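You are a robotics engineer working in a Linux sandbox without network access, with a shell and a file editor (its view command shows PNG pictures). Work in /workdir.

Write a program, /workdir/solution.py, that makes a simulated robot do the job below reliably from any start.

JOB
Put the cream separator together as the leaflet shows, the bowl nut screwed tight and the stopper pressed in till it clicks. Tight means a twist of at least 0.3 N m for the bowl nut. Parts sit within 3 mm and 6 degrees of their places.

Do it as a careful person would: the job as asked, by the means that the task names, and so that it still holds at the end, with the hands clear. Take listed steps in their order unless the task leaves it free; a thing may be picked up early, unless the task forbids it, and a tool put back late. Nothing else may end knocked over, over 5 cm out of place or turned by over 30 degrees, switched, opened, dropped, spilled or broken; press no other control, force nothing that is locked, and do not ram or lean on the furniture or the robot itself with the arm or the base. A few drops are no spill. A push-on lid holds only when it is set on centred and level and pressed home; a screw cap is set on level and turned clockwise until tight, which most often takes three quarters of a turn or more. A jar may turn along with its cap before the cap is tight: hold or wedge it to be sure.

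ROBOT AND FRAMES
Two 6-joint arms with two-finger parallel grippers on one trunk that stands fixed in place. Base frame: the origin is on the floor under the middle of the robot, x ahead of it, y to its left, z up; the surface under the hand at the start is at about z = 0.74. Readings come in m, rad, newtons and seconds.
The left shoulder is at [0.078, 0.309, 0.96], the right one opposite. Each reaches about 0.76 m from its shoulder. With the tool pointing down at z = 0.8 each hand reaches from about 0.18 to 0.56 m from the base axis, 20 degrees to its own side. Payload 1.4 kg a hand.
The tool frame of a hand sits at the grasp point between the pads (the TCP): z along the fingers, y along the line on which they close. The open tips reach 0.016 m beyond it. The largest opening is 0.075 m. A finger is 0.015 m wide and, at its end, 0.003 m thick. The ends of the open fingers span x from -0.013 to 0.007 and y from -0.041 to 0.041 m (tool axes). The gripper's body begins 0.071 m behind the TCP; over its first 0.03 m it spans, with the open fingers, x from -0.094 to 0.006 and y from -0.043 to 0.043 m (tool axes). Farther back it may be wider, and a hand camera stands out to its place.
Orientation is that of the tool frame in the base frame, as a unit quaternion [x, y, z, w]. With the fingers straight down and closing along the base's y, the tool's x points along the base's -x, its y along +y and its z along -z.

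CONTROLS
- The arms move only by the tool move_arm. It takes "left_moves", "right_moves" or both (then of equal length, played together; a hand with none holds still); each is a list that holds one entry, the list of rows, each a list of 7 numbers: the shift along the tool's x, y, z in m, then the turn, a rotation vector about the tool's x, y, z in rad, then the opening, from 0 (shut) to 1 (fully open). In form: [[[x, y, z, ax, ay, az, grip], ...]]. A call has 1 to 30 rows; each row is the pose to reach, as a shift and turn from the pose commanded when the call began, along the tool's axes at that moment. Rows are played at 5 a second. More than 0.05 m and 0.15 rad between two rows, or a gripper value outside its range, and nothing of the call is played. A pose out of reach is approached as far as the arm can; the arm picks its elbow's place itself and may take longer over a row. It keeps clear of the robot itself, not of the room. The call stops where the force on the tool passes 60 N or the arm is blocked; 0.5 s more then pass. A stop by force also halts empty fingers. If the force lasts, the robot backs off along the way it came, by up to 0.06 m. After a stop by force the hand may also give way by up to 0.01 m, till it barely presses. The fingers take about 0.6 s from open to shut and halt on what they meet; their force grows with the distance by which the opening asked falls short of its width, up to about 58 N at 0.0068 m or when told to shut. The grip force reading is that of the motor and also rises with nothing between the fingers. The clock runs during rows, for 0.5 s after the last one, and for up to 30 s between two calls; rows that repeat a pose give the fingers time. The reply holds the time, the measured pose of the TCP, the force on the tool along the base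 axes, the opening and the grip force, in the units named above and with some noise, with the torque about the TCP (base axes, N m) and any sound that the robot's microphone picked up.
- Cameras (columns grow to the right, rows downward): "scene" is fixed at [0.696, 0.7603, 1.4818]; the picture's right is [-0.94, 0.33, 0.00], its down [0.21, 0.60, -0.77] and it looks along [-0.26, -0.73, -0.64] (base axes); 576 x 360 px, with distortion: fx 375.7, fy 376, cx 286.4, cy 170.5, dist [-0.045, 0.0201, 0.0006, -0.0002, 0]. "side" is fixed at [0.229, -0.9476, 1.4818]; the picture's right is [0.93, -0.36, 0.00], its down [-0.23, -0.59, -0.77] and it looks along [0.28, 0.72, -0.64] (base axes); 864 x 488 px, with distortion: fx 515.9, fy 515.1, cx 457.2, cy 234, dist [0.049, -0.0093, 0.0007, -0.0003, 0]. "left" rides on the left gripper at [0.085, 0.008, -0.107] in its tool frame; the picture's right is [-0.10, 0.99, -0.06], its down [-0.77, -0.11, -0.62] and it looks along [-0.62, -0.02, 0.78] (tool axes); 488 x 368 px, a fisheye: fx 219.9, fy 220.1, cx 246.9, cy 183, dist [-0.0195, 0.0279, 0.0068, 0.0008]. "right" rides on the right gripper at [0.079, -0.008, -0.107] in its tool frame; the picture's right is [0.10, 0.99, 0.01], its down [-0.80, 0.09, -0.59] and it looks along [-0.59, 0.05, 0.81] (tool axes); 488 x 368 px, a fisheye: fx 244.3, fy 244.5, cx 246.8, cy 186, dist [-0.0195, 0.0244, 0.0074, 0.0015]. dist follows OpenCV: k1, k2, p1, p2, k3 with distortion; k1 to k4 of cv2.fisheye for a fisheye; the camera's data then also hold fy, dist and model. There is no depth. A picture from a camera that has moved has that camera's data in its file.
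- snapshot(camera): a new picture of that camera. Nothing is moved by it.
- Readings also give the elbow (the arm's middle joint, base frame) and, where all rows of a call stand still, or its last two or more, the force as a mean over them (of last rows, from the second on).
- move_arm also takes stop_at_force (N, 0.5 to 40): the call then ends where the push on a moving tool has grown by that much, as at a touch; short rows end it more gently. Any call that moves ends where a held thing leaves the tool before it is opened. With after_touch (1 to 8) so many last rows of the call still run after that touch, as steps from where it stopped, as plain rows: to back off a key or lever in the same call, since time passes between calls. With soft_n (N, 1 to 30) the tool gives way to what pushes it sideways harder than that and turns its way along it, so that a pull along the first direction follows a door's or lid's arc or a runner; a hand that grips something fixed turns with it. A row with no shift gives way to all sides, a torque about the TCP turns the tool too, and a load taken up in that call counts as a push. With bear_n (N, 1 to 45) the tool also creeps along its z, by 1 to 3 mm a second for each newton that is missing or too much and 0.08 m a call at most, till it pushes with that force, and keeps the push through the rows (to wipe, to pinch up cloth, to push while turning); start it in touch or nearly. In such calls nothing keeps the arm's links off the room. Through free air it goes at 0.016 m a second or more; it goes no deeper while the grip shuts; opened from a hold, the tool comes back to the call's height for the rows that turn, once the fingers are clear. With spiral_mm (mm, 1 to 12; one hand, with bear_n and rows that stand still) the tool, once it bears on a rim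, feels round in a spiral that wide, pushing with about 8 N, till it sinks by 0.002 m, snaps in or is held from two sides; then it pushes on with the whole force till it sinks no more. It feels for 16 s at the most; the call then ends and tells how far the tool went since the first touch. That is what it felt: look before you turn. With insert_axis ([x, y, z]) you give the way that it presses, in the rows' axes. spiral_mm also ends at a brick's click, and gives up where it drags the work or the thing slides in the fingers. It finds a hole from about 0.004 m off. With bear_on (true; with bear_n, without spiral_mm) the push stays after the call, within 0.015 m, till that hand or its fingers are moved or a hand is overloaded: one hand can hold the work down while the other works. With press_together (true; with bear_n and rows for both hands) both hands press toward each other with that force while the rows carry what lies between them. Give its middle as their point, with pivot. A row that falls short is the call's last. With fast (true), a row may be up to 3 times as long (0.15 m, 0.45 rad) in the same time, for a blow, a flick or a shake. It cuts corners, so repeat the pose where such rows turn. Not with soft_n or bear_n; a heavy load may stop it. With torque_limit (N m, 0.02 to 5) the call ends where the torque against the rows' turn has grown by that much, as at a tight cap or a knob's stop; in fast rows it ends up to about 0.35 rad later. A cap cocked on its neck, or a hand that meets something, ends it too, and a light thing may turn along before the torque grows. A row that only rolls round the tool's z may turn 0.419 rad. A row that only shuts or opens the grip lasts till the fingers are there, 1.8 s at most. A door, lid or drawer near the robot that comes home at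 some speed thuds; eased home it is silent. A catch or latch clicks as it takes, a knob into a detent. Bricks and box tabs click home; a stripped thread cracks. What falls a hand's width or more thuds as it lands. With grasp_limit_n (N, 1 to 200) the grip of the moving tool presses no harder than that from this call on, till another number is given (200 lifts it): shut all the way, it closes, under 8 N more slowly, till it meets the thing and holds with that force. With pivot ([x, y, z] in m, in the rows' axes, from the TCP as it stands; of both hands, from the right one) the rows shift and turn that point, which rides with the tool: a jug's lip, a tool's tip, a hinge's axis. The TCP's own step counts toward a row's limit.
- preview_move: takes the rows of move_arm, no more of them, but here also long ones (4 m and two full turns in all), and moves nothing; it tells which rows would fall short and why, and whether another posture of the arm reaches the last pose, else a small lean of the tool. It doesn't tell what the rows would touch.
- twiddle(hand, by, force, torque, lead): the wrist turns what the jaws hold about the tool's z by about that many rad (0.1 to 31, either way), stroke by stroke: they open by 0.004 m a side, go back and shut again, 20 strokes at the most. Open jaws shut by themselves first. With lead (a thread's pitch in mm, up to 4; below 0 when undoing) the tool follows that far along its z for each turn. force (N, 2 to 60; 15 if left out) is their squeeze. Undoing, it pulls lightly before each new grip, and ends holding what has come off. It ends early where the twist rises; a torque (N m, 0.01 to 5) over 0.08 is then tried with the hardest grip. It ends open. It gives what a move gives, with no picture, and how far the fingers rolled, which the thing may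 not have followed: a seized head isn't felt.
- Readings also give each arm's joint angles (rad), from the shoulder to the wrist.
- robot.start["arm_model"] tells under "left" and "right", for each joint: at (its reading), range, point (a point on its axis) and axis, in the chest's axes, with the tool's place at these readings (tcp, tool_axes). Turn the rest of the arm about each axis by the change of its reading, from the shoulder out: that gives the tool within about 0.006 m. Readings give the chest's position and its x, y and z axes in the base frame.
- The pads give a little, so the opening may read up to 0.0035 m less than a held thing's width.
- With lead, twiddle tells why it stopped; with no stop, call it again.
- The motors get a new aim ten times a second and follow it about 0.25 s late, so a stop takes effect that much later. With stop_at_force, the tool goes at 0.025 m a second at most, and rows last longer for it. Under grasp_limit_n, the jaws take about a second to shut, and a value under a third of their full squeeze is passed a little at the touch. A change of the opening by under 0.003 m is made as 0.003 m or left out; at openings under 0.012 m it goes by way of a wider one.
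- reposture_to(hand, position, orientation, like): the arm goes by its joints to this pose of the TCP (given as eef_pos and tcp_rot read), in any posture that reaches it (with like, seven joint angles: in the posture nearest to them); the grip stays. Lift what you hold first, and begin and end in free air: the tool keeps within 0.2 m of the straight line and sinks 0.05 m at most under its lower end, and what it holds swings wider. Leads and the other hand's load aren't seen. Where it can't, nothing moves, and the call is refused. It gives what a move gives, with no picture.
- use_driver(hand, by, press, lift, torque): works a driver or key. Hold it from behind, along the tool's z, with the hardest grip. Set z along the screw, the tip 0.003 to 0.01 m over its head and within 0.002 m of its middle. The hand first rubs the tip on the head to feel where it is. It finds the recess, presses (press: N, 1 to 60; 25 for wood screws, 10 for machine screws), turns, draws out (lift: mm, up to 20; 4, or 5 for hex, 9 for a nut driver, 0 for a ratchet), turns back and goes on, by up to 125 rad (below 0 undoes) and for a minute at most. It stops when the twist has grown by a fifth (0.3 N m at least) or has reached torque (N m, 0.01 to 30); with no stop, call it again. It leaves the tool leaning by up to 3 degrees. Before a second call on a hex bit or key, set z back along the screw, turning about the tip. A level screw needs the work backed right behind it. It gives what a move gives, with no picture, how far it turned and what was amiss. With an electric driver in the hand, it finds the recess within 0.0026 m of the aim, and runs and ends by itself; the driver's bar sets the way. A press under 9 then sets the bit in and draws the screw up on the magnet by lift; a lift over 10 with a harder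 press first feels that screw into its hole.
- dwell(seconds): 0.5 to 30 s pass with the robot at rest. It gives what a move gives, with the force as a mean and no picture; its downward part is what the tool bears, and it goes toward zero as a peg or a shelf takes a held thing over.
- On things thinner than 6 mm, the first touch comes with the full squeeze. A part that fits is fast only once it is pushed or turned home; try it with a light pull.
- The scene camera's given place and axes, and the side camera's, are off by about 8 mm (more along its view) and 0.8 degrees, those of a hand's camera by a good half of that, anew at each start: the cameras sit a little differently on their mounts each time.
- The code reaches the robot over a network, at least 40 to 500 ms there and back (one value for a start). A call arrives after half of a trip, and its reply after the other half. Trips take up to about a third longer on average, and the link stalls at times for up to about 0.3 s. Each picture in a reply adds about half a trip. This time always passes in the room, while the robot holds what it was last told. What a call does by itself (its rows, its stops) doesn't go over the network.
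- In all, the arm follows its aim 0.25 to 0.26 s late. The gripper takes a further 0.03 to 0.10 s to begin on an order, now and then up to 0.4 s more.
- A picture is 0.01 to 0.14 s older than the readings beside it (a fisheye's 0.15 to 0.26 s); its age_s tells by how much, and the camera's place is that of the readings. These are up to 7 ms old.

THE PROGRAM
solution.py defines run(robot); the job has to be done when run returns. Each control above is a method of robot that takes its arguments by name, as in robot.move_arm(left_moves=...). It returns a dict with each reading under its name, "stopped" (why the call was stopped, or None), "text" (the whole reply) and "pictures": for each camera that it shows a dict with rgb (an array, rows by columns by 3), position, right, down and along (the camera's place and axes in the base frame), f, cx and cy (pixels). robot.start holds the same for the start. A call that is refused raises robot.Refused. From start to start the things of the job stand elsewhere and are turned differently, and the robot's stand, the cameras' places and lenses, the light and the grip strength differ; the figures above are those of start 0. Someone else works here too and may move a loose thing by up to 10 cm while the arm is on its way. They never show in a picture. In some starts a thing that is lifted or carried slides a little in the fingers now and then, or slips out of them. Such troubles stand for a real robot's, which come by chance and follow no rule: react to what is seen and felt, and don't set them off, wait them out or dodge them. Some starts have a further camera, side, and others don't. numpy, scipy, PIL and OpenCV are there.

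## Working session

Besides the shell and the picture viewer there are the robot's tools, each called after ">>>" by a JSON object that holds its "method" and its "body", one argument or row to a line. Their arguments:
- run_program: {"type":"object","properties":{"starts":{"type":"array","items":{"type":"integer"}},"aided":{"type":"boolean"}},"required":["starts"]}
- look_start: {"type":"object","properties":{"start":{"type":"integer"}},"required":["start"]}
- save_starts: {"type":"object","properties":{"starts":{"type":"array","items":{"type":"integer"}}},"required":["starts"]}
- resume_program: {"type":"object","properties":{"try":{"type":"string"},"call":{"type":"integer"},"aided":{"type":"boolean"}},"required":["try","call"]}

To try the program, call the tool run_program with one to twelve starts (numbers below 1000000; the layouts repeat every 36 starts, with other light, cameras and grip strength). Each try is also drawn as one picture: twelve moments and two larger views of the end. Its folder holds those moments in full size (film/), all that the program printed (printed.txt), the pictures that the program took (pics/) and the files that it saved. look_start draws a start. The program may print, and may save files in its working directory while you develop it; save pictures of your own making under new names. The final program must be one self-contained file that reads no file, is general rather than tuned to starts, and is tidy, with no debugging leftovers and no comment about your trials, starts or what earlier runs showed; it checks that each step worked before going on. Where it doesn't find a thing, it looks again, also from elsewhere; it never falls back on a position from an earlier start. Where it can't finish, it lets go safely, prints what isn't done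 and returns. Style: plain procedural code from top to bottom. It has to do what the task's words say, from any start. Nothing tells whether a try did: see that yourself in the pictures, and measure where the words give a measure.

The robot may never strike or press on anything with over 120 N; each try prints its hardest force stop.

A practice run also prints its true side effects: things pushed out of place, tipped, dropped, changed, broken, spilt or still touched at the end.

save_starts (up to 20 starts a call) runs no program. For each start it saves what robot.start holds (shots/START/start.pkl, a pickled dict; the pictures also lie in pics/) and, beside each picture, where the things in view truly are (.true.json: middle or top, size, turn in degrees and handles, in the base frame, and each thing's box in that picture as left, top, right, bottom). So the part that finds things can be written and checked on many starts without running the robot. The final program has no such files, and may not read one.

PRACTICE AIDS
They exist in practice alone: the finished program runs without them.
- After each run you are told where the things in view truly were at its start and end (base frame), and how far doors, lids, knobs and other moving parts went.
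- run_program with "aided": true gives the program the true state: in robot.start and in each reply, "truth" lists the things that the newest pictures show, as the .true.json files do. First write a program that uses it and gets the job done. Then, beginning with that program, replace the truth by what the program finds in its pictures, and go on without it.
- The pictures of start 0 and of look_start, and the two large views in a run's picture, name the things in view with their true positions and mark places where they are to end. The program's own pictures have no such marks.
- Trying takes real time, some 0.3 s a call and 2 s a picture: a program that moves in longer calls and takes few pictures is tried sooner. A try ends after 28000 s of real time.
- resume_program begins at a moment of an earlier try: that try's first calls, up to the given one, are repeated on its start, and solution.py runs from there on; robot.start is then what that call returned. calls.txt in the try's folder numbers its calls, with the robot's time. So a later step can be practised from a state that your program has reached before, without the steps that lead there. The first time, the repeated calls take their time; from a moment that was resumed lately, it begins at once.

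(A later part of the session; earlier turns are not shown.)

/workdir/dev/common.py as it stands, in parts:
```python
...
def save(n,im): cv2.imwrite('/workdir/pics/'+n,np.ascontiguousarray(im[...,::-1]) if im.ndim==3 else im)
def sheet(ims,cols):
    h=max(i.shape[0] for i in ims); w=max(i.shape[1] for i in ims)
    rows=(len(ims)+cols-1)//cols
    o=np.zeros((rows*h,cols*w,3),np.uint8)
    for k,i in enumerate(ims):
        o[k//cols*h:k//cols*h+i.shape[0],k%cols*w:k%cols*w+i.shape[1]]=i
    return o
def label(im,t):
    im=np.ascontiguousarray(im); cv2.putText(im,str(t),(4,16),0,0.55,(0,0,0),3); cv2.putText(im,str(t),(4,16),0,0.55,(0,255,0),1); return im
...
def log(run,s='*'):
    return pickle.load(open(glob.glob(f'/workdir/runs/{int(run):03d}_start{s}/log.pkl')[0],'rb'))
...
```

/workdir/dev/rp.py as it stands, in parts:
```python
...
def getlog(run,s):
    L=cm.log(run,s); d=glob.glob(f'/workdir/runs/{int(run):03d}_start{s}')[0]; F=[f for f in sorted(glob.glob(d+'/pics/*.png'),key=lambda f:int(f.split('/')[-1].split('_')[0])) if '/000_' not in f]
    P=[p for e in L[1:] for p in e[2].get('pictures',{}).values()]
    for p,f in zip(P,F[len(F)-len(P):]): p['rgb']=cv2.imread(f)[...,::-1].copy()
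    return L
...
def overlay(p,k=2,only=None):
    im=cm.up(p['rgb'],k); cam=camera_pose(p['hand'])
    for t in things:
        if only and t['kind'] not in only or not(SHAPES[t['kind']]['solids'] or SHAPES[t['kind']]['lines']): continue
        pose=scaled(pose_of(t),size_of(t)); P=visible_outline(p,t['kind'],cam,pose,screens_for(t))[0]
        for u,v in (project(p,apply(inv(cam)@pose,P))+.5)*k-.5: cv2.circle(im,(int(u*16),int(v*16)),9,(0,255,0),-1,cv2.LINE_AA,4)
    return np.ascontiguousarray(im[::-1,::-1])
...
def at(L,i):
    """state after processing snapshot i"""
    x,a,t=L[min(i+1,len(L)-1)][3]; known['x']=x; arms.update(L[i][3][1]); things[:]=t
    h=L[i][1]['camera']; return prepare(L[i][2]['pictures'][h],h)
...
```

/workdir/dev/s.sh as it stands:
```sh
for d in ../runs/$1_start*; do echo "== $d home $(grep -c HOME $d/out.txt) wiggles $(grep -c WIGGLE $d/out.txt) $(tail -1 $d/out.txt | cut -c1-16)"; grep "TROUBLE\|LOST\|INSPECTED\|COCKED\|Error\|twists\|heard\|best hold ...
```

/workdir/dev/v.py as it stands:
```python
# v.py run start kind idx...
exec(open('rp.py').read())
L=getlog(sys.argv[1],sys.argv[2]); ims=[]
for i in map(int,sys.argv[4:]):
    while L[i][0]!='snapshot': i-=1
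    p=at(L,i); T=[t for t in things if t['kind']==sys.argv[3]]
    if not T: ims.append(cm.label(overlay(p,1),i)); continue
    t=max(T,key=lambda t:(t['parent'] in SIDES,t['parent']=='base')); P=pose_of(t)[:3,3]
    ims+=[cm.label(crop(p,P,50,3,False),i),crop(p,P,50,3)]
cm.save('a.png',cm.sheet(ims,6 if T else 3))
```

>>> {"method": "run_program", "body": {
  "starts": [109,110,111,112,113,115,116,119],
  "aided": true
}}

```text
start 109: the program ran to its end; ended at 1408 s after 802 calls; force stops 0; side effects: none; picture: runs/021_start109/film.png
truly, at the start (base frame, m): bowl spindle middle [0.297, -0.041, 0.764], turned -8.0 degrees; cone disc middle [0.345, 0.277, 0.765], turned -93.0 degrees; cone disc middle [0.341, 0.203, 0.765], turned -93.0 degrees; cone disc middle [0.337, 0.129, 0.765], turned -93.0 degrees; cone disc middle [0.333, 0.055, 0.765], turned -93.0 degrees; cone disc middle [0.423, 0.272, 0.765], turned -93.0 degrees; cone disc middle [0.419, 0.198, 0.765], turned -93.0 degrees; brass top disc middle [0.414, 0.125, 0.771], turned -93.0 degrees; bowl hood middle [0.385, -0.256, 0.757], turned -154.0 degrees; white milk spout middle [0.597, 0.319, 0.755], turned 2.0 degrees; yellow cream spout middle [0.326, -0.429, 0.747], turned 71.0 degrees; float chamber middle [0.577, 0.045, 0.754], turned -113.0 degrees; blue float middle [0.576, -0.292, 0.744], turned 22.0 degrees; milk hopper middle [0.553, -0.461, 0.77], turned 180.0 degrees; bowl nut middle [0.298, -0.192, 0.738], turned 138.0 degrees; black stopper middle [0.41, 0.051, 0.793], turned -93.0 degrees
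truly, at the end (base frame, m): bowl spindle middle [0.482, -0.118, 0.855], turned -11.0 degrees; cone disc middle [0.483, -0.118, 0.842], turned -59.0 degrees; cone disc middle [0.483, -0.118, 0.845], turned 165.0 degrees; cone disc middle [0.483, -0.118, 0.848], turned -135.0 degrees; cone disc middle [0.483, -0.118, 0.851], turned -93.0 degrees; cone disc middle [0.482, -0.118, 0.837], turned -109.0 degrees; cone disc middle [0.482, -0.118, 0.84], turned -114.0 degrees; brass top disc middle [0.483, -0.118, 0.859], turned -149.0 degrees; bowl hood middle [0.483, -0.118, 0.853], turned -151.0 degrees; white milk spout middle [0.472, -0.086, 0.846], turned 108.0 degrees; yellow cream spout middle [0.469, -0.149, 0.871], turned -113.0 degrees; float chamber middle [0.482, -0.118, 0.9], turned -124.0 degrees; blue float middle [0.481, -0.119, 0.908], turned 42.0 degrees; milk hopper middle [0.483, -0.117, 0.953], turned -146.0 degrees; bowl nut middle [0.482, -0.118, 0.883], turned -22.0 degrees; black stopper middle [0.483, -0.117, 0.962], turned -117.0 degrees
A step failed: a pose is out of reach.
The separator is put together.

start 110: the program ran to its end; ended at 1543 s after 816 calls; force stops 0; side effects: none; picture: runs/021_start110/film.png
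truly, at the start (base frame, m): bowl spindle middle [0.398, -0.255, 0.785], turned 171.0 degrees; cone disc middle [0.324, 0.331, 0.785], turned -92.0 degrees; cone disc middle [0.322, 0.249, 0.785], turned -92.0 degrees; cone disc middle [0.319, 0.166, 0.785], turned -92.0 degrees; cone disc middle [0.317, 0.083, 0.785], turned -92.0 degrees; cone disc middle [0.411, 0.329, 0.785], turned -92.0 degrees; cone disc middle [0.408, 0.246, 0.785], turned -92.0 degrees; brass top disc middle [0.406, 0.164, 0.792], turned -92.0 degrees; bowl hood middle [0.324, -0.171, 0.777], turned -10.0 degrees; white milk spout middle [0.316, -0.398, 0.774], turned 105.0 degrees; yellow cream spout middle [0.589, 0.185, 0.765], turned 63.0 degrees; float chamber middle [0.625, -0.114, 0.773], turned -76.0 degrees; blue float middle [0.511, -0.211, 0.762], turned 71.0 degrees; milk hopper middle [0.572, -0.434, 0.791], turned 3.0 degrees; bowl nut middle [0.374, -0.033, 0.756], turned 70.0 degrees; black stopper middle [0.404, 0.081, 0.817], turned -92.0 degrees
truly, at the end (base frame, m): bowl spindle middle [0.476, -0.072, 0.886], turned 81.0 degrees; cone disc middle [0.476, -0.073, 0.872], turned -72.0 degrees; cone disc middle [0.475, -0.073, 0.875], turned -50.0 degrees; cone disc middle [0.475, -0.073, 0.878], turned 160.0 degrees; cone disc middle [0.476, -0.073, 0.881], turned -92.0 degrees; cone disc middle [0.476, -0.073, 0.866], turned -112.0 degrees; cone disc middle [0.476, -0.073, 0.869], turned -94.0 degrees; brass top disc middle [0.476, -0.073, 0.891], turned -88.0 degrees; bowl hood middle [0.476, -0.073, 0.883], turned -57.0 degrees; white milk spout middle [0.465, -0.038, 0.875], turned 109.0 degrees; yellow cream spout middle [0.465, -0.108, 0.903], turned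 -111.0 degrees; float chamber middle [0.477, -0.072, 0.936], turned -62.0 degrees; milk hopper middle [0.478, -0.072, 0.996], turned 47.0 degrees; bowl nut middle [0.476, -0.072, 0.917], turned 100.0 degrees; black stopper middle [0.478, -0.072, 1.005], turned -62.0 degrees
A step failed: the spindle is not where it was.
A step failed: no clear way for the left arm.
The separator is put together.

start 111: the program ran to its end; ended at 1273 s after 746 calls; force stops 0; side effects: none; picture: runs/021_start111/film.png
truly, at the start (base frame, m): bowl spindle middle [0.357, -0.136, 0.783], turned 57.0 degrees; cone disc middle [0.302, 0.41, 0.784], turned -96.0 degrees; cone disc middle [0.293, 0.327, 0.784], turned -96.0 degrees; cone disc middle [0.285, 0.244, 0.784], turned -96.0 degrees; cone disc middle [0.276, 0.16, 0.784], turned -96.0 degrees; cone disc middle [0.39, 0.401, 0.784], turned -96.0 degrees; cone disc middle [0.381, 0.318, 0.784], turned -96.0 degrees; brass top disc middle [0.372, 0.234, 0.79], turned -96.0 degrees; bowl hood middle [0.385, -0.218, 0.775], turned 140.0 degrees; white milk spout middle [0.237, -0.363, 0.773], turned -70.0 degrees; yellow cream spout middle [0.559, 0.357, 0.763], turned 38.0 degrees; float chamber middle [0.537, 0.12, 0.772], turned 63.0 degrees; blue float middle [0.554, 0.004, 0.76], turned -130.0 degrees; milk hopper middle [0.563, -0.259, 0.79], turned -175.0 degrees; bowl nut middle [0.234, -0.158, 0.754], turned 88.0 degrees; black stopper middle [0.363, 0.151, 0.816], turned -96.0 degrees
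truly, at the end (base frame, m): cone disc middle [0.423, -0.005, 0.871], turned 88.0 degrees; cone disc middle [0.423, -0.005, 0.875], turned -58.0 degrees; cone disc middle [0.424, -0.006, 0.878], turned -39.0 degrees; cone disc middle [0.424, -0.006, 0.881], turned -17.0 degrees; cone disc middle [0.423, -0.005, 0.865], turned 172.0 degrees; cone disc middle [0.423, -0.005, 0.868], turned 172.0 degrees; brass top disc middle [0.423, -0.005, 0.891], turned -135.0 degrees; bowl hood middle [0.423, -0.006, 0.883], turned 161.0 degrees; white milk spout middle [0.414, 0.031, 0.875], turned 105.0 degrees; yellow cream spout middle [0.408, -0.041, 0.904], turned -115.0 degrees; float chamber middle [0.423, -0.006, 0.937], turned 72.0 degrees; blue float middle [0.422, -0.004, 0.945], turned -150.0 degrees; milk hopper middle [0.423, -0.005, 0.997], turned -145.0 degrees; bowl nut middle [0.423, -0.005, 0.917], turned 68.0 degrees; black stopper middle [0.423, -0.005, 1.007], turned -67.0 degrees
A step failed: the float is not where it was.
The separator is put together.

start 112: the program ran to its end; ended at 783 s after 404 calls; force stops 0; side effects: the hand isn't clear of sep nut; picture: runs/021_start112/film.png
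truly, at the start (base frame, m): bowl spindle middle [0.335, -0.114, 0.776], turned 152.0 degrees; cone disc middle [0.357, 0.402, 0.777], turned -92.0 degrees; cone disc middle [0.355, 0.325, 0.777], turned -92.0 degrees; cone disc middle [0.353, 0.248, 0.777], turned -92.0 degrees; cone disc middle [0.35, 0.171, 0.777], turned -92.0 degrees; cone disc middle [0.438, 0.4, 0.777], turned -92.0 degrees; cone disc middle [0.436, 0.323, 0.777], turned -92.0 degrees; brass top disc middle [0.433, 0.246, 0.783], turned -92.0 degrees; bowl hood middle [0.615, -0.039, 0.769], turned -93.0 degrees; white milk spout middle [0.397, -0.428, 0.767], turned -111.0 degrees; yellow cream spout middle [0.57, 0.374, 0.758], turned -50.0 degrees; float chamber middle [0.611, 0.149, 0.766], turned -23.0 degrees; blue float middle [0.33, -0.039, 0.755], turned 115.0 degrees; milk hopper middle [0.666, -0.26, 0.782], turned 126.0 degrees; bowl nut middle [0.326, 0.081, 0.749], turned -17.0 degrees; black stopper middle [0.431, 0.169, 0.806], turned -92.0 degrees
truly, at the end (base frame, m): bowl spindle middle [0.506, 0.007, 0.871], turned 170.0 degrees; cone disc middle [0.506, 0.007, 0.857], turned 132.0 degrees; cone disc middle [0.506, 0.007, 0.86], turned 132.0 degrees; cone disc middle [0.506, 0.007, 0.863], turned 152.0 degrees; cone disc middle [0.506, 0.007, 0.866], turned -178.0 degrees; cone disc middle [0.507, 0.007, 0.852], turned 173.0 degrees; cone disc middle [0.506, 0.007, 0.854], turned -101.0 degrees; brass top disc middle [0.506, 0.007, 0.875], turned -127.0 degrees; bowl hood middle [0.507, 0.006, 0.868], turned -117.0 degrees; white milk spout middle [0.397, -0.428, 0.767], turned -111.0 degrees; yellow cream spout middle [0.57, 0.374, 0.758], turned -50.0 degrees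; float chamber middle [0.611, 0.149, 0.766], turned -23.0 degrees; blue float middle [0.33, -0.039, 0.755], turned 115.0 degrees; milk hopper middle [0.666, -0.26, 0.782], turned 126.0 degrees; bowl nut middle [0.506, 0.007, 0.905], turned 77.0 degrees; black stopper middle [0.431, 0.169, 0.806], turned -92.0 degrees
A step failed: a pose is out of reach.
_home(thing):
           ~~~~~~~^^^^^^^
  File "solution.py", line 1888, in is_home
    if thing["best"] < 0.3:
       ~~~~~^^^^^^^^
KeyError: 'best'

start 113: the program ran to its end; ended at 1855 s after 1049 calls; force stops 0; side effects: sep chamber on the floor; sep float on the floor; picture: runs/021_start113/film.png
truly, at the start (base frame, m): bowl spindle middle [0.337, -0.026, 0.775], turned 91.0 degrees; cone disc middle [0.313, 0.341, 0.775], turned -94.0 degrees; cone disc middle [0.308, 0.262, 0.775], turned -94.0 degrees; cone disc middle [0.302, 0.182, 0.775], turned -94.0 degrees; cone disc middle [0.297, 0.103, 0.775], turned -94.0 degrees; cone disc middle [0.397, 0.336, 0.775], turned -94.0 degrees; cone disc middle [0.391, 0.256, 0.775], turned -94.0 degrees; brass top disc middle [0.386, 0.177, 0.782], turned -94.0 degrees; bowl hood middle [0.438, -0.19, 0.767], turned 35.0 degrees; white milk spout middle [0.546, 0.351, 0.765], turned -57.0 degrees; yellow cream spout middle [0.268, -0.391, 0.756], turned 123.0 degrees; float chamber middle [0.538, 0.102, 0.764], turned 40.0 degrees; blue float middle [0.597, -0.136, 0.753], turned -97.0 degrees; milk hopper middle [0.532, -0.451, 0.781], turned -156.0 degrees; bowl nut middle [0.243, -0.186, 0.747], turned 112.0 degrees; black stopper middle [0.38, 0.097, 0.806], turned -94.0 degrees
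truly, at the end (base frame, m): bowl spindle middle [0.448, -0.063, 0.872], turned 79.0 degrees; cone disc middle [0.449, -0.063, 0.859], turned 119.0 degrees; cone disc middle [0.449, -0.063, 0.862], turned -46.0 degrees; cone disc middle [0.448, -0.064, 0.865], turned 153.0 degrees; cone disc middle [0.449, -0.063, 0.868], turned -77.0 degrees; cone disc middle [0.449, -0.063, 0.853], turned -105.0 degrees; cone disc middle [0.448, -0.063, 0.856], turned -87.0 degrees; brass top disc middle [0.449, -0.063, 0.877], turned -151.0 degrees; white milk spout middle [0.443, -0.026, 0.866], turned 104.0 degrees; yellow cream spout middle [0.427, -0.094, 0.888], turned -121.0 degrees; float chamber middle [-0.096, -1.024, 0.024], turned 158.0 degrees; blue float middle [0.066, -1.487, 0.014], turned 139.0 degrees; milk hopper middle [0.436, -0.066, 0.943], turned -77.0 degrees; bowl nut middle [0.448, -0.063, 0.902], turned 57.0 degrees; black stopper middle [0.435, -0.066, 0.952], turned -39.0 degrees
A step failed: the stopper is not on the separator.
A step failed: the stopper is not where it was.
A step failed: the stopper is not on the separator.
Not done: stopper

start 115: the program ran to its end; ended at 1237 s after 730 calls; force stops 0; side effects: none; picture: runs/021_start115/film.png
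truly, at the start (base frame, m): bowl spindle middle [0.336, -0.308, 0.773], turned 178.0 degrees; cone disc middle [0.326, 0.29, 0.773], turned -93.0 degrees; cone disc middle [0.322, 0.214, 0.773], turned -93.0 degrees; cone disc middle [0.317, 0.139, 0.773], turned -93.0 degrees; cone disc middle [0.313, 0.063, 0.773], turned -93.0 degrees; cone disc middle [0.406, 0.285, 0.773], turned -93.0 degrees; cone disc middle [0.401, 0.209, 0.773], turned -93.0 degrees; brass top disc middle [0.397, 0.134, 0.779], turned -93.0 degrees; bowl hood middle [0.35, -0.074, 0.766], turned -25.0 degrees; white milk spout middle [0.537, 0.236, 0.763], turned -95.0 degrees; yellow cream spout middle [0.364, -0.489, 0.755], turned 99.0 degrees; float chamber middle [0.523, 0.081, 0.762], turned -161.0 degrees; blue float middle [0.541, -0.215, 0.752], turned 35.0 degrees; milk hopper middle [0.596, -0.463, 0.779], turned 15.0 degrees; bowl nut middle [0.332, -0.216, 0.746], turned -23.0 degrees; black stopper middle [0.392, 0.058, 0.802], turned -93.0 degrees
truly, at the end (base frame, m): bowl spindle middle [0.463, -0.108, 0.866], turned -101.0 degrees; cone disc middle [0.462, -0.107, 0.853], turned 131.0 degrees; cone disc middle [0.462, -0.107, 0.855], turned 146.0 degrees; cone disc middle [0.462, -0.108, 0.858], turned 169.0 degrees; cone disc middle [0.462, -0.108, 0.861], turned -86.0 degrees; cone disc middle [0.462, -0.108, 0.847], turned 167.0 degrees; cone disc middle [0.462, -0.108, 0.85], turned 167.0 degrees; brass top disc middle [0.462, -0.108, 0.87], turned -153.0 degrees; bowl hood middle [0.462, -0.108, 0.863], turned -61.0 degrees; white milk spout middle [0.453, -0.073, 0.856], turned 106.0 degrees; yellow cream spout middle [0.448, -0.139, 0.882], turned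 -113.0 degrees; float chamber middle [0.462, -0.108, 0.912], turned -160.0 degrees; blue float middle [0.463, -0.107, 0.92], turned -6.0 degrees; milk hopper middle [0.462, -0.108, 0.966], turned 55.0 degrees; bowl nut middle [0.463, -0.108, 0.894], turned 140.0 degrees; black stopper middle [0.462, -0.108, 0.975], turned -118.0 degrees
A step failed: the milk spout is not where it was.
The separator is put together.

start 116: the program ran to its end; ended at 1742 s after 907 calls; force stops 0; side effects: none; picture: runs/021_start116/film.png
truly, at the start (base frame, m): bowl spindle middle [0.464, -0.167, 0.782], turned 153.0 degrees; cone disc middle [0.463, 0.363, 0.782], turned -96.0 degrees; cone disc middle [0.455, 0.288, 0.782], turned -96.0 degrees; cone disc middle [0.447, 0.213, 0.782], turned -96.0 degrees; cone disc middle [0.439, 0.138, 0.782], turned -96.0 degrees; cone disc middle [0.542, 0.354, 0.782], turned -96.0 degrees; cone disc middle [0.534, 0.279, 0.782], turned -96.0 degrees; brass top disc middle [0.526, 0.205, 0.788], turned -96.0 degrees; bowl hood middle [0.443, -0.041, 0.775], turned -50.0 degrees; white milk spout middle [0.43, -0.345, 0.772], turned 27.0 degrees; yellow cream spout middle [0.662, 0.292, 0.764], turned -47.0 degrees; float chamber middle [0.684, 0.121, 0.771], turned -24.0 degrees; blue float middle [0.679, -0.225, 0.761], turned -116.0 degrees; milk hopper middle [0.667, -0.395, 0.788], turned 164.0 degrees; bowl nut middle [0.396, -0.251, 0.755], turned 44.0 degrees; black stopper middle [0.517, 0.13, 0.811], turned -96.0 degrees
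truly, at the end (base frame, m): bowl spindle middle [0.58, -0.04, 0.874], turned 166.0 degrees; cone disc middle [0.581, -0.04, 0.861], turned 163.0 degrees; cone disc middle [0.58, -0.04, 0.864], turned 166.0 degrees; cone disc middle [0.58, -0.041, 0.867], turned -132.0 degrees; cone disc middle [0.579, -0.04, 0.869], turned -127.0 degrees; cone disc middle [0.58, -0.04, 0.855], turned -95.0 degrees; cone disc middle [0.58, -0.039, 0.858], turned -88.0 degrees; brass top disc middle [0.579, -0.04, 0.878], turned -123.0 degrees; bowl hood middle [0.579, -0.04, 0.871], turned -66.0 degrees; white milk spout middle [0.572, -0.008, 0.864], turned 105.0 degrees; yellow cream spout middle [0.566, -0.073, 0.89], turned -115.0 degrees; float chamber middle [0.58, -0.041, 0.92], turned -19.0 degrees; blue float middle [0.58, -0.042, 0.927], turned -100.0 degrees; milk hopper middle [0.58, -0.04, 0.974], turned -157.0 degrees; bowl nut middle [0.58, -0.04, 0.902], turned 50.0 degrees; black stopper middle [0.58, -0.04, 0.982], turned -107.0 degrees
A step failed: the disc does not go down.
A step failed: the disc does not go down.
The separator is put together.

start 119: the program ran to its end; ended at 1284 s after 724 calls; force stops 0; side effects: none; picture: runs/021_start119/film.png
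truly, at the start (base frame, m): bowl spindle middle [0.363, -0.117, 0.769], turned 89.0 degrees; cone disc middle [0.254, 0.399, 0.77], turned -84.0 degrees; cone disc middle [0.262, 0.322, 0.77], turned -84.0 degrees; cone disc middle [0.269, 0.246, 0.77], turned -84.0 degrees; cone disc middle [0.277, 0.17, 0.77], turned -84.0 degrees; cone disc middle [0.334, 0.407, 0.77], turned -84.0 degrees; cone disc middle [0.342, 0.33, 0.77], turned -84.0 degrees; brass top disc middle [0.349, 0.254, 0.776], turned -84.0 degrees; bowl hood middle [0.241, 0.041, 0.762], turned -16.0 degrees; white milk spout middle [0.346, -0.297, 0.76], turned 165.0 degrees; yellow cream spout middle [0.517, 0.467, 0.751], turned 69.0 degrees; float chamber middle [0.497, 0.243, 0.759], turned -119.0 degrees; blue float middle [0.598, 0.032, 0.748], turned -25.0 degrees; milk hopper middle [0.548, -0.368, 0.775], turned -145.0 degrees; bowl nut middle [0.333, 0.006, 0.742], turned 68.0 degrees; black stopper middle [0.357, 0.178, 0.799], turned -84.0 degrees
truly, at the end (base frame, m): cone disc middle [0.453, 0.027, 0.858], turned 102.0 degrees; cone disc middle [0.453, 0.027, 0.856], turned 160.0 degrees; cone disc middle [0.453, 0.027, 0.853], turned -126.0 degrees; cone disc middle [0.453, 0.027, 0.85], turned -9.0 degrees; cone disc middle [0.453, 0.027, 0.847], turned -106.0 degrees; cone disc middle [0.453, 0.027, 0.844], turned -95.0 degrees; brass top disc middle [0.452, 0.027, 0.868], turned -82.0 degrees; white milk spout middle [0.438, 0.058, 0.853], turned 117.0 degrees; yellow cream spout middle [0.445, -0.008, 0.879], turned -104.0 degrees; float chamber middle [0.454, 0.027, 0.91], turned -166.0 degrees; blue float middle [0.454, 0.026, 0.917], turned -4.0 degrees; milk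 hopper middle [0.455, 0.027, 0.965], turned -65.0 degrees; bowl nut middle [0.453, 0.027, 0.892], turned 34.0 degrees; black stopper middle [0.455, 0.027, 0.973], turned -48.0 degrees
A step failed: the hopper is not where it was.
The separator is put together.
```

```bash
cd /workdir/dev; sort -n /tmp/mem.txt | tail -1; bash s.sh 021 6 2>&1
```

```text
2400
== ../runs/021_start109 home 16 wiggles 7 803 real 2163.26
167 TROUBLE a pose is out of reach
563   twists [0.25, 0.37, 0.42, 0.44, 0.47, 0.51, 0.6, 0.61] 58.9
786   press 19 w 0.0211 0.3 -3.1 -3.5 lean 0.7 turn -22.1  F[1.0, 0.6, 12.2] M[-0.09, -0.1, -0.02]  heard: snap
A step failed: a pose is out of reach.
The separator is put together.
== ../runs/021_start110 home 16 wiggles 0 817 real 2641.69
66 TROUBLE the spindle is not where it was
541   twists [0.24, 0.33, 0.38, 0.5, 0.5, 0.54, 0.53, 0.55, 0.45, 0.43, 0.37, 0.36] 53.0
554   twists [0.25, 0.43, 0.46, 0.55, 0.6] 53.2
589 TROUBLE no clear way for the left arm
778   press 34 w 0.0237 -5.2 0.1 -6.3 lean 2.1 turn 30.1  F[-1.1, -0.9, 14.3] M[-0.02, -0.15, -0.05]  heard: snap
801   centre [ 1.5 -1.4] [-1.0, -1.2, 1.1]
A step failed: no clear way for the left arm.
The separator is put together.
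== ../runs/021_start111 home 16 wiggles 0 747 real 2240.77
468   twists [0.12, 0.3, 0.43, 0.46, 0.51, 0.58, 0.66] 58.0
568 TROUBLE the float is not where it was
A step failed: the float is not where it was.
The separator is put together.
== ../runs/021_start112 home 9 wiggles 0 405 real 1204.85
404 TROUBLE a pose is out of reach
KeyError: 'best'
KeyError: 'best'

== ../runs/021_start113 home 15 wiggles 0 1050 real 2838.2
469   twists [0.26, 0.29, 0.38, 0.44, 0.45, 0.48, 0.41, 0.45, 0.38, 0.36, 0.26, 0.21] 57.7
483   twists [0.31, 0.38, 0.46, 0.5, 0.53, 0.62, 0.61] 57.9
674   press 34 w 0.0221 -2.1 -2.0 -4.8 lean 0.5 turn 28.7  F[1.8, 1.5, 14.9] M[-0.01, 0.04, -0.05]  heard: snap
722   INSPECTED 0.12 0.0 -0.0 2.0 lean 0.0 turn 30.0 T(265 -98 749 yaw -64 tilt 0) 
722 TROUBLE the stopper is not on the separator
787 TROUBLE the stopper is not where it was
A step failed: the stopper is not on the separator.
Not done: stopper
== ../runs/021_start115 home 16 wiggles 1 731 real 2000.44
439   twists [0.1, 0.27, 0.36, 0.42, 0.45, 0.5, 0.52, 0.59, 0.64] 53.8
448 TROUBLE the milk spout is not where it was
696   press 19 w 0.0217 -1.3 -0.9 -3.3 lean 0.4 turn -22.2  F[-1.7, 0.0, 12.0] M[0.04, -0.06, -0.03]  heard: snap
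718   centre [1.3 2. ] [-1.6, -0.9, 1.1]
719   centre [0.5 1.6] [-1.1, -1.0, -0.7]
A step failed: the milk spout is not where it was.
The separator is put together.
== ../runs/021_start116 home 16 wiggles 21 908 real 2925.68
230 TROUBLE the disc does not go down
277 TROUBLE the disc does not go down
279 RESPIN -7.500000000000043 0.016762880503299618
673   twists [0.19, 0.31, 0.36, 0.41, 0.47, 0.45, 0.53, 0.52, 0.56, 0.63] 52.2
892   centre [1.8 2.9] [-1.6, -1.8, 0.5]
893   centre [2.2 2.7] [-2.9, -1.2, 0.6]
A step failed: the disc does not go down.
The separator is put together.
== ../runs/021_start119 home 16 wiggles 0 725 real 1897.08
446   twists [0.19, 0.27, 0.46, 0.48, 0.52, 0.52, 0.58, 0.69] 54.2
580 TROUBLE the hopper is not where it was
709   press 24 w 0.0218 -0.9 0.7 -4.5 lean 0.3 turn 31.2  F[-0.3, 1.1, 13.4] M[-0.4, -0.14, -0.01]  heard: snap
A step failed: the hopper is not where it was.
The separator is put together.
```

```bash
cd /workdir; awk '$1>=674 && $1<=722' runs/021_start113/out.txt | cut -c1-210 | head -50
```

```text
674   press 34 w 0.0221 -2.1 -2.0 -4.8 lean 0.5 turn 28.7  F[1.8, 1.5, 14.9] M[-0.01, 0.04, -0.05]  heard: snap
676   relaxed 1.3 -0.1 -1.7 lean 1.8 turn 28.2  
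681   look right [('hopper', 0.47), ('stopper', 0.56)]
682   look left []
682   released 0.56 0.1 0.1 -3.4 lean 1.5 turn 28.2 T(447 -64 946 yaw -70 tilt 0) 
682 best hold stopper 0.4684447204096416 right 30.0
685   look right [('hopper', 0.45), ('stopper', 0.55)]
685 pick stopper right 0.5493294357805416 [-0.8 -0.1 -0.8  3.4  2.6 -1.9]
688   look right [('hopper', 0.5), ('stopper', 0.54)]
688  down 0.544946779118456 [ 0.9  1.   1.7 -3.9  5.4 -1.4]
690  shut 0.0221 0.0232
693   relaxed 0.5 -0.8 -3.2 lean 1.3 turn 28.2  
698   look right [('hopper', 0.47), ('stopper', 0.54)]
699   look left []
699   released 0.54 0.4 0.3 -3.6 lean 1.3 turn 28.2 T(447 -65 946 yaw -70 tilt 0) 
699 best hold stopper 0.4683128869412388 right 30.0
702   look right [('hopper', 0.44), ('stopper', 0.55)]
702 pick stopper right 0.5514941438586841 [ 0.8  0.3 -0.2 -2.5 -1.  -1.6]
706   look right [('hopper', 0.47), ('stopper', 0.55)]
706  down 0.5516470775102443 [0.9 0.6 1.2 1.1 6.  1.5]
707  shut 0.0221 0.0232
710   relaxed -34.0 -19.7 -43.6 lean 11.0 turn 27.7  
715   look right [('base', 0.0), ('hopper', 0.02), ('stopper', 0.12)]
716   look left []
716   released 0.12 0.0 0.0 0.0 lean 0.0 turn 27.7 T(366 -107 893 yaw -72 tilt 27) 
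719   look left [('hopper', 0.03), ('stopper', 0.12)]
722   look right [('hopper', 0.07), ('stopper', 0.09)]
722   INSPECTED 0.12 0.0 -0.0 2.0 lean 0.0 turn 30.0 T(265 -98 749 yaw -64 tilt 0) 
722 TROUBLE the stopper is not on the separator
```

```bash
cd /workdir/dev; awk '$1>=590 && $1<=674' ../runs/021_start113/out.txt | grep -v "look\|pick\|down\|shut" | cut -c1-170 | tail -32; cat > a.py <<'E'
exec(open('rp.py').read())
np.set_printoptions(precision=3,suppress=True,linewidth=200)
L=getlog(21,113)
for i in (664,680,697,705,714):
    while L[i][0]!='snapshot': i-=1
    print(i,[(t['name'][-7:],t['centre'],t['tilt']) for t in L[i][2]['truth'] if 'disc' not in t['name']])
for i in list(range(689,693))+list(range(706,712)):
    n,k,r,_=L[i]; print(i,n,r.get('right_eef_pos'),r.get('right_contact_force'),r.get('right_torque'),r.get('stopped'),r.get('right_grip_width'))
ims=[]
for i in (680,681,701,705,714,715):
    while L[i][0]!='snapshot': i-=1
    ims.append(cm.label(overlay(at(L,i),1),i))
cm.save('a.png',cm.sheet(ims,3))
E
python a.py
```

```text
592  hold 0.5815515827352224 [1.9 0.  0.5 5.9 1.3 2.1] 0.0124 T(445 -64 957 yaw -78 tilt 1)
592   above -2.8 -0.7 41.7 lean 0.9 turn 22.2 T(445 -64 957 yaw -78 tilt 1) 
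597   other 0.0 -0.2 12.2 lean 0.2 turn 22.5 T(447 -63 928 yaw -78 tilt 0) 
601   entry 0.3 -0.2 6.6 lean 0.2 turn 22.6  
602   hover 0.2 -0.6 2.6 lean 0.2 turn 22.5  
607   released 0.62 -0.0 0.5 1.6 lean 0.6 turn 22.5 T(448 -63 917 yaw -78 tilt 0) 
607 HOME float
607 axis [0. 0.] [ 0.2 -1. ] [ 0.1 -1.4] [ 0.3 -1. ] [-0.1 -0.2] [ 0.7 -0.4] [-0.4 -0. ] [ 0.  -0.5] [0.3 0.2]
607 choose hopper 0.256 right 0 25 52 False
618  hold 0.49833202362404055 [-0.7 -0.  -1.9  8.7  3.3  1.5] 0.023 T(525 -448 760 yaw -156 tilt 2)
621  hold 0.5140098450238099 [-0.2  0.1 -1.6  3.5  8.4  1.4] 0.023 T(444 -66 948 yaw -108 tilt 1)
621   above -4.4 -4.7 14.1 lean 1.7 turn 52.6 T(444 -66 948 yaw -108 tilt 1) 
624   other 1.1 1.2 12.6 lean 0.4 turn 52.5 T(449 -63 950 yaw -108 tilt 0) 
625   entry 0.1 0.2 10.5 lean 0.2 turn 52.8  
626   lowered -0.2 0.5 1.5 lean 0.0 turn 52.4  F[3.5, 1.2, 1.1] M[-0.03, 0.06, 0.07]  
633   released 0.54 -0.7 0.6 -0.4 lean 0.2 turn 52.4 T(447 -63 938 yaw -108 tilt 0) 
633 HOME hopper
633 axis [0. 0.] [-0.2 -0.4] [-0.2 -1.1] [-0.1 -1.5] [-0.1 -1. ] [-0.2 -0.2] [ 0.7 -0.4] [-0.4 -0. ] [-0.3 -0.4] [0.3 0.2]
633 choose stopper 0.243 left 0 45 30 False
644  hold 0.4251051467045534 [-1.1 -0.2  0.5 10.4 41.9 -0.9] 0.0227 T(380 98 798 yaw -94 tilt 1)
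648  hold 0.46417004128399253 [-1.7 -0.2  1.6 11.4 40.4 -3. ] 0.0227 T(446 -64 1035 yaw -68 tilt 2)
648   above 2.8 -4.3 87.6 lean 0.5 turn 29.9 T(446 -64 1035 yaw -68 tilt 2) 
653   other -2.7 1.8 22.5 lean 0.6 turn 30.0 T(443 -60 968 yaw -68 tilt 2) 
654   entry 0.5 -0.5 18.9 lean 0.6 turn 29.7  
655   lowered 1.2 -0.1 6.4 lean 0.1 turn 30.3  F[0.0, -0.5, 0.2] M[0.02, -0.01, 0.0]  
661   released 0.51 0.9 -1.0 -0.1 lean 0.8 turn 30.3 T(447 -64 947 yaw -68 tilt 0) 
661 best hold stopper 0.45872769095247157 right 30.0
671   press 19 w 0.0221 -3.1 -2.0 -3.8 lean 0.8 turn 30.0  F[-2.6, -1.8, 10.0] M[0.11, -0.09, 0.08]  
672   press 24 w 0.0221 -3.0 -2.4 -3.9 lean 0.6 turn 29.6  F[-0.7, 0.2, 11.8] M[0.03, -0.08, 0.02]  
673   press 29 w 0.0221 -2.9 -2.5 -4.0 lean 0.5 turn 29.1  F[-0.4, -0.1, 11.8] M[0.01, -0.06, -0.04]  
674   press 34 w 0.0221 -2.1 -2.0 -4.8 lean 0.5 turn 28.7  F[1.8, 1.5, 14.9] M[-0.01, 0.04, -0.05]  heard: snap
664 [('spindle', [0.448, -0.063, 0.872], 0), ('wl hood', [0.448, -0.064, 0.87], 0), ('k spout', [0.437, -0.03, 0.862], 0), ('m spout', [0.433, -0.097, 0.889], 0), ('chamber', [0.448, -0.064, 0.921], 0), ('e float', [0.448, -0.063, 0.929], 0), (' hopper', [0.447, -0.063, 0.978], 0), ('owl nut', [0.448, -0.063, 0.902], 0), ('stopper', [0.447, -0.064, 0.988], 0)]
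680 [('spindle', [0.448, -0.063, 0.872], 0), ('wl hood', [0.448, -0.064, 0.87], 0), ('k spout', [0.437, -0.03, 0.862], 0), ('m spout', [0.433, -0.097, 0.889], 0), ('chamber', [0.448, -0.064, 0.921], 0), ('e float', [0.448, -0.063, 0.929], 0), (' hopper', [0.447, -0.064, 0.978], 0), ('owl nut', [0.448, -0.063, 0.902], 0), ('stopper', [0.447, -0.064, 0.987], 0)]
697 [('spindle', [0.448, -0.063, 0.872], 0), ('wl hood', [0.448, -0.064, 0.87], 0), ('k spout', [0.437, -0.03, 0.862], 0), ('m spout', [0.433, -0.097, 0.889], 0), ('chamber', [0.448, -0.065, 0.921], 0), ('e float', [0.447, -0.063, 0.929], 0), (' hopper', [0.447, -0.065, 0.978], 0), ('owl nut', [0.448, -0.063, 0.902], 0), ('stopper', [0.447, -0.065, 0.987], 0)]
705 [('spindle', [0.448, -0.063, 0.872], 0), ('wl hood', [0.448, -0.064, 0.87], 0), ('k spout', [0.437, -0.03, 0.862], 0), ('m spout', [0.433, -0.097, 0.889], 0), ('chamber', [0.448, -0.065, 0.921], 0), ('e float', [0.447, -0.063, 0.929], 0), (' hopper', [0.447, -0.065, 0.978], 0), ('owl nut', [0.448, -0.063, 0.902], 0), ('stopper', [0.447, -0.065, 0.987], 0)]
714 [('spindle', [0.448, -0.063, 0.872], 0), ('wl hood', [0.448, -0.064, 0.87], 0), ('k spout', [0.443, -0.026, 0.866], 8), ('m spout', [0.426, -0.093, 0.888], 10), ('chamber', [0.219, -0.171, 0.764], 180), ('e float', [0.017, -0.452, 0.014], 141), (' hopper', [0.37, -0.106, 0.927], 27), ('owl nut', [0.448, -0.063, 0.902], 0), ('stopper', [0.366, -0.107, 0.935], 27)]
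689 move_arm [0.4455, -0.0666, 1.0269] [1.3, 1.4, 0.9] [-0.04, 0.08, 0.01] None 0.0221
690 move_arm [0.4438, -0.0675, 1.0238] [0.7, 1.1, 13.0] [-0.06, 0.0, 0.02] None 0.0221
691 move_arm [0.4447, -0.0669, 1.0254] [0.2, 1.1, 6.7] [-0.15, 0.05, -0.01] None 0.0221
692 move_arm [0.4448, -0.066, 1.0266] [-5.2, -3.3, 0.4] [-0.02, 0.0, 0.0] None 0.0221
706 move_arm [0.4445, -0.0647, 1.0257] [1.1, 0.4, 0.7] [-0.03, 0.09, 0.02] None 0.0221
707 move_arm [0.4207, -0.0767, 0.9839] [1.6, 0.9, 2.8] [0.17, -0.19, 0.05] None 0.0216
708 move_arm [0.4198, -0.075, 0.9834] [6.1, 2.7, 8.6] [0.09, -0.1, -0.03] None 0.0213
709 move_arm [0.42, -0.0755, 0.9843] [-1.9, -1.4, -0.9] [0.05, -0.06, 0.02] None 0.0213
710 move_arm [0.4199, -0.0757, 0.9843] [1.0, 0.3, 1.2] [0.05, -0.01, 0.01] None 0.0213
711 move_arm [0.4175, -0.0775, 0.9841] [-0.8, -0.9, -0.3] [-0.02, -0.02, 0.01] None 0.0475
```

View /workdir/pics/a.png

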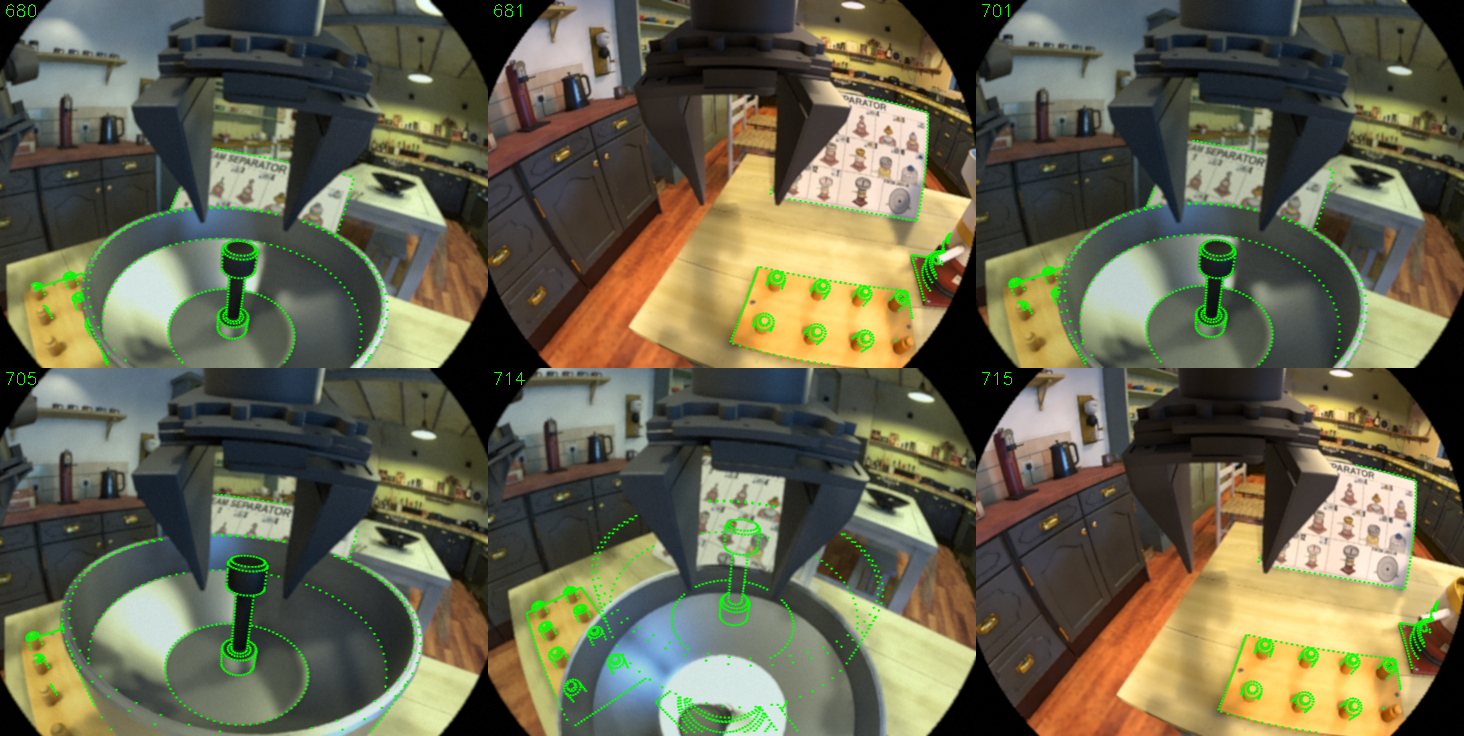

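```bash
cd /workdir/dev; python - <<'E'
import common as cm
L=cm.log(21,113)
open('/workdir/solution.py','w').write('''
CALL=%r
def show(r):
    print([(t['name'][-7:],t['centre'],t['tilt']) for t in r['truth'] if any(k in t['name'] for k in('spout','chamber','hopper','stopper'))])
def run(robot):
    print(robot.start['right_eef_pos'],robot.start['clock'])
    r=robot.move_arm(**CALL); print(r['right_eef_pos'],r['right_contact_force'],r['right_grip_width'],r['clock'])
    show(robot.snapshot(camera='scene'))
'''%L[707][1])
print(L[706][2]['clock'],L[707][2]['clock'],L[707][2]['text'][-200:])
E
sed -n '705,709p' ../runs/021_start113/calls.txt | cut -c1-100; awk '$1>=385' ../runs/021_start112/out.txt | grep -v look | cut -c1-170 | head -12;  awk '$1>=150 && $1<=172' ../runs/021_start109/out.txt | cut -c1-150 | head -22
```

```text
1242.0 1243.9 .1989]
right joints allow a turn about the tool's z of: [2.094, -2.094]
chest position: [-0.0, -0.0002, 0.9599]
chest axes: [[1.0, 0.0, 0.0001], [0.0, 1.0, 0.0], [-0.0001, 0.0, 1.0]]
heard: thud, thud
705 1240.4 s snapshot
706 1242.0 s move_arm
707 1243.9 s move_arm
708 1245.4 s move_arm
709 1246.8 s move_arm
385   stroke -128 5.8 -2.3 7.3 lean 1.3 turn 16.1  F[8.0, -3.5, 5.6] M[0.11, 0.13, 0.1]  
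389   anew 1.0 0.6 6.1 lean 0.1 turn 145.9 T(506 7 900 yaw -25 tilt 0) 
390  shut 0.0265 0.028
392   stroke -130 5.4 -0.5 6.2 lean 1.2 turn 16.6  F[4.4, -2.9, 4.8] M[0.12, 0.08, 0.05]  
397   anew 0.8 0.4 5.4 lean 0.1 turn 146.3  
398  shut 0.0265 0.028
400   stroke -130 7.2 1.5 5.3 lean 0.8 turn 16.7  F[-2.0, 0.3, 2.1] M[0.01, -0.04, 0.05]  
404 TROUBLE a pose is out of reach
405 Traceback (most recent call last):
  File "solution.py", line 2031, in run
    try: main(Wrap(robot))
         ~~~~^^^^^^^^^^^^^
152   look right [('disc', 0.28), ('disc', 0.34), ('spindle', 0.58)]
152   other -2.9 1.9 44.5 lean 1.0 turn 15.2 T(479 -116 875 yaw -81 tilt 1) 
154   entry 0.2 -0.1 43.6 lean 0.2 turn 14.6  
155   lowered 3.7 -2.6 40.7 lean 1.4 turn 15.0  F[0.8, 0.3, 2.7] M[0.05, 0.06, 0.04]  
156   lowered 4.9 -3.0 40.7 lean 2.0 turn 15.2  F[0.9, -1.5, 4.0] M[0.05, 0.06, -0.02]  
156 WIGGLE 0
159   look left [('disc', 0.31), ('disc', 0.4), ('spindle', 0.68)]
159 WIDE 0.31242117723709717 0.3682701467371063
159  hold 0.4482701467371063 [ -6.7  -0.3 -11.  -16.7  20.3  21.6] 0.0522 T(485 -118 876 yaw -81 tilt 1)
160   look right [('disc', 0.03), ('disc', 0.36), ('spindle', 0.57)]
160   relook 1.6 1.6 55.9 lean 0.8 turn 15.4 T(485 -118 876 yaw -81 tilt 1) 
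161   lowered -1.3 -0.4 32.3 lean 0.3 turn 14.7  F[-0.1, 0.2, 1.7] M[0.0, 0.07, 0.0]  
162   lowered -0.8 -0.6 16.7 lean 0.2 turn 14.7  F[2.1, -1.1, 3.8] M[0.07, 0.05, -0.02]  
163   lowered -1.0 -0.9 16.5 lean 0.3 turn 14.7  F[0.3, -0.6, 4.0] M[0.0, 0.01, -0.05]  
163 WIGGLE 0
166   look left [('disc', 0.12), ('disc', 0.19), ('spindle', 0.34)]
166 WIDE 0.2 0.3938514677309866
166  hold 0.47385146773098663 [  16.5    0.3    2.5  -22.  -306.    18.4] 0.0522 T(483 -119 829 yaw -91 tilt 0)
167   look right [('disc', 0.1), ('disc', 0.21), ('spindle', 0.5)]
167   relook -4.6 3.6 -2.5 lean 18.7 turn 16.9 T(483 -119 829 yaw -91 tilt 0) 
167 TROUBLE a pose is out of reach
172   look left [('disc', 0.12)]
```

>>> {"method": "resume_program", "body": {
  "try": "021_start113",
  "call": 706,
  "aided": true
}}

```text
start 113: the program ran to its end; ended at 1244 s after 2 calls; force stops 0; side effects: sep tap is still touched; picture: runs/022_start113/film.png
truly, at the start (base frame, m): bowl spindle middle [0.337, -0.026, 0.775], turned 91.0 degrees; cone disc middle [0.313, 0.341, 0.775], turned -94.0 degrees; cone disc middle [0.308, 0.262, 0.775], turned -94.0 degrees; cone disc middle [0.302, 0.182, 0.775], turned -94.0 degrees; cone disc middle [0.297, 0.103, 0.775], turned -94.0 degrees; cone disc middle [0.397, 0.336, 0.775], turned -94.0 degrees; cone disc middle [0.391, 0.256, 0.775], turned -94.0 degrees; brass top disc middle [0.386, 0.177, 0.782], turned -94.0 degrees; bowl hood middle [0.438, -0.19, 0.767], turned 35.0 degrees; white milk spout middle [0.546, 0.351, 0.765], turned -57.0 degrees; yellow cream spout middle [0.268, -0.391, 0.756], turned 123.0 degrees; float chamber middle [0.538, 0.102, 0.764], turned 40.0 degrees; blue float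 middle [0.597, -0.136, 0.753], turned -97.0 degrees; milk hopper middle [0.532, -0.451, 0.781], turned -156.0 degrees; bowl nut middle [0.243, -0.186, 0.747], turned 112.0 degrees; black stopper middle [0.38, 0.097, 0.806], turned -94.0 degrees
truly, at the end (base frame, m): bowl spindle middle [0.448, -0.063, 0.872], turned 78.0 degrees; cone disc middle [0.449, -0.063, 0.859], turned 118.0 degrees; cone disc middle [0.449, -0.063, 0.862], turned -47.0 degrees; cone disc middle [0.448, -0.064, 0.865], turned 152.0 degrees; cone disc middle [0.448, -0.064, 0.868], turned -78.0 degrees; cone disc middle [0.448, -0.063, 0.853], turned -106.0 degrees; cone disc middle [0.448, -0.063, 0.856], turned -88.0 degrees; brass top disc middle [0.448, -0.064, 0.877], turned -152.0 degrees; bowl hood middle [0.448, -0.064, 0.87], turned 42.0 degrees; white milk spout middle [0.437, -0.03, 0.862], turned 107.0 degrees; yellow cream spout middle [0.433, -0.097, 0.889], turned -113.0 degrees; float chamber middle [0.448, -0.065, 0.921], turned 21.0 degrees; blue float middle [0.447, -0.063, 0.929], turned -78.0 degrees; milk hopper middle [0.447, -0.065, 0.978], turned -109.0 degrees; bowl nut middle [0.448, -0.063, 0.902], turned 56.0 degrees; black stopper middle [0.447, -0.065, 0.987], turned -71.0 degrees
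[0.4443, -0.0649, 1.0257] 1242.0
[0.4424, -0.0652, 1.0225] [0.6, 0.4, 13.2] 0.0221 1243.9
[('k spout', [0.437, -0.03, 0.862], 0), ('m spout', [0.433, -0.097, 0.889], 0), ('chamber', [0.448, -0.065, 0.921], 0), (' hopper', [0.447, -0.065, 0.978], 0), ('stopper', [0.447, -0.065, 0.987], 0)]
```

```bash
cd /workdir/dev; python v.py 21 109 disc 148 152 159 160 166 167; awk '$1>=178 && $1<=232' ../runs/021_start116/out.txt | grep -v "look \|WIGGLE" | cut -c1-130 | head -32
```

```text
179   released 0.42 0.6 0.2 -0.4 lean 1.2 turn 22.9 T(580 -40 850 yaw -79 tilt 0) 
179 HOME disc
179 axis [0. 0.] [0.2 0.2] [0.2 0.5]
179 choose disc 0.113 left 0 45 -75 False
182 pick disc left 0.4068351701307547 [-1.   0.4  1.4  1.6  4.2  2.3]
185  down 0.31005217194578777 [ 0.1 -0.1  1.3 -0.1  1.8 -0.4]
186  shut 0.0525 0.0545
189  hold 0.42945201724682386 [-0.9  0.1 -1.6  0.3 15.6  0.8] 0.0525 T(463 362 808 yaw -96 tilt 0)
192  hold 0.4219557668843005 [  1.8   0.2  -3.8   3.8 -40.1  -4.1] 0.0525 T(578 -39 922 yaw -179 tilt 1)
192   above -3.3 2.4 68.8 lean 2.9 turn -74.5 T(578 -39 922 yaw -179 tilt 1) 
195   other -0.2 2.6 43.5 lean 0.3 turn -74.8 T(585 -40 894 yaw -179 tilt 3) 
197  hold 0.4769170761527332 [ 0.5 -0.  -3.6  1.7 19.3  1.3] 0.0525 T(585 -40 894 yaw -179 tilt 3)
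199   entry 0.1 0.9 40.0 lean 0.1 turn -74.8  
200   lowered 5.8 -3.2 39.3 lean 2.2 turn -75.2  F[1.0, 0.1, 0.8] M[-0.02, -0.03, 0.03]  
201   lowered 6.8 -3.6 39.5 lean 2.6 turn -75.1  F[2.1, -2.5, 1.9] M[0.0, 0.06, -0.02]  
204 WIDE 0.3395471524410663 0.40163897347238237
204  hold 0.4816389734723824 [  7.3   0.6 -15.2   5.6   0.9  -5.1] 0.0525 T(579 -42 894 yaw 180 tilt 1)
206   lowered 2.9 -2.6 45.5 lean 1.9 turn -75.0  F[1.5, -0.9, 1.7] M[0.02, 0.03, 0.0]  
207   lowered 4.5 -3.3 45.0 lean 2.5 turn -75.0  F[1.1, -0.8, 3.3] M[0.04, 0.08, -0.02]  
210   lowered 3.2 -1.6 45.2 lean 1.5 turn -74.7  F[-2.8, 1.1, 0.6] M[-0.01, 0.04, -0.02]  
211   lowered 4.1 -2.0 45.1 lean 1.7 turn -74.8  F[1.3, -0.6, 2.6] M[0.07, 0.1, 0.08]  
214   lowered 2.1 -1.8 44.6 lean 1.4 turn -74.8  F[-2.4, 0.8, 1.9] M[0.03, 0.05, -0.01]  
215   lowered 3.2 -2.3 45.0 lean 1.8 turn -74.8  F[0.8, -0.8, 2.4] M[0.06, 0.09, -0.03]  
218 WIDE 0.3282104862722275 0.3452463933517111
218  hold 0.4252463933517111 [ 3.8  0.5 -6.7  0.1  5.8 -5. ] 0.0525 T(592 -51 897 yaw -180 tilt 1)
220   lowered 3.4 -0.6 37.9 lean 1.0 turn -75.1  F[1.7, -0.5, 1.5] M[0.01, 0.04, 0.02]  
221   lowered 4.6 -0.8 37.3 lean 1.2 turn -74.9  F[-2.0, 0.6, 2.4] M[0.02, 0.05, 0.04]  
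224   lowered 3.6 -1.4 37.7 lean 1.0 turn -75.1  F[-2.0, 0.9, 1.6] M[0.01, -0.01, 0.03]  
225   lowered 4.2 -1.8 37.8 lean 1.4 turn -75.1  F[0.9, -0.8, 2.8] M[-0.01, 0.03, -0.01]  
229   lowered 4.0 0.8 37.2 lean 1.1 turn -74.7  F[-10.1, 6.6, -1.4] M[-0.05, -0.05, -0.06]  
230   lowered 5.3 0.4 37.7 lean 1.4 turn -74.7  F[-1.8, 2.0, 1.7] M[-0.02, 0.0, 0.0]  
230 TROUBLE the disc does not go down
```

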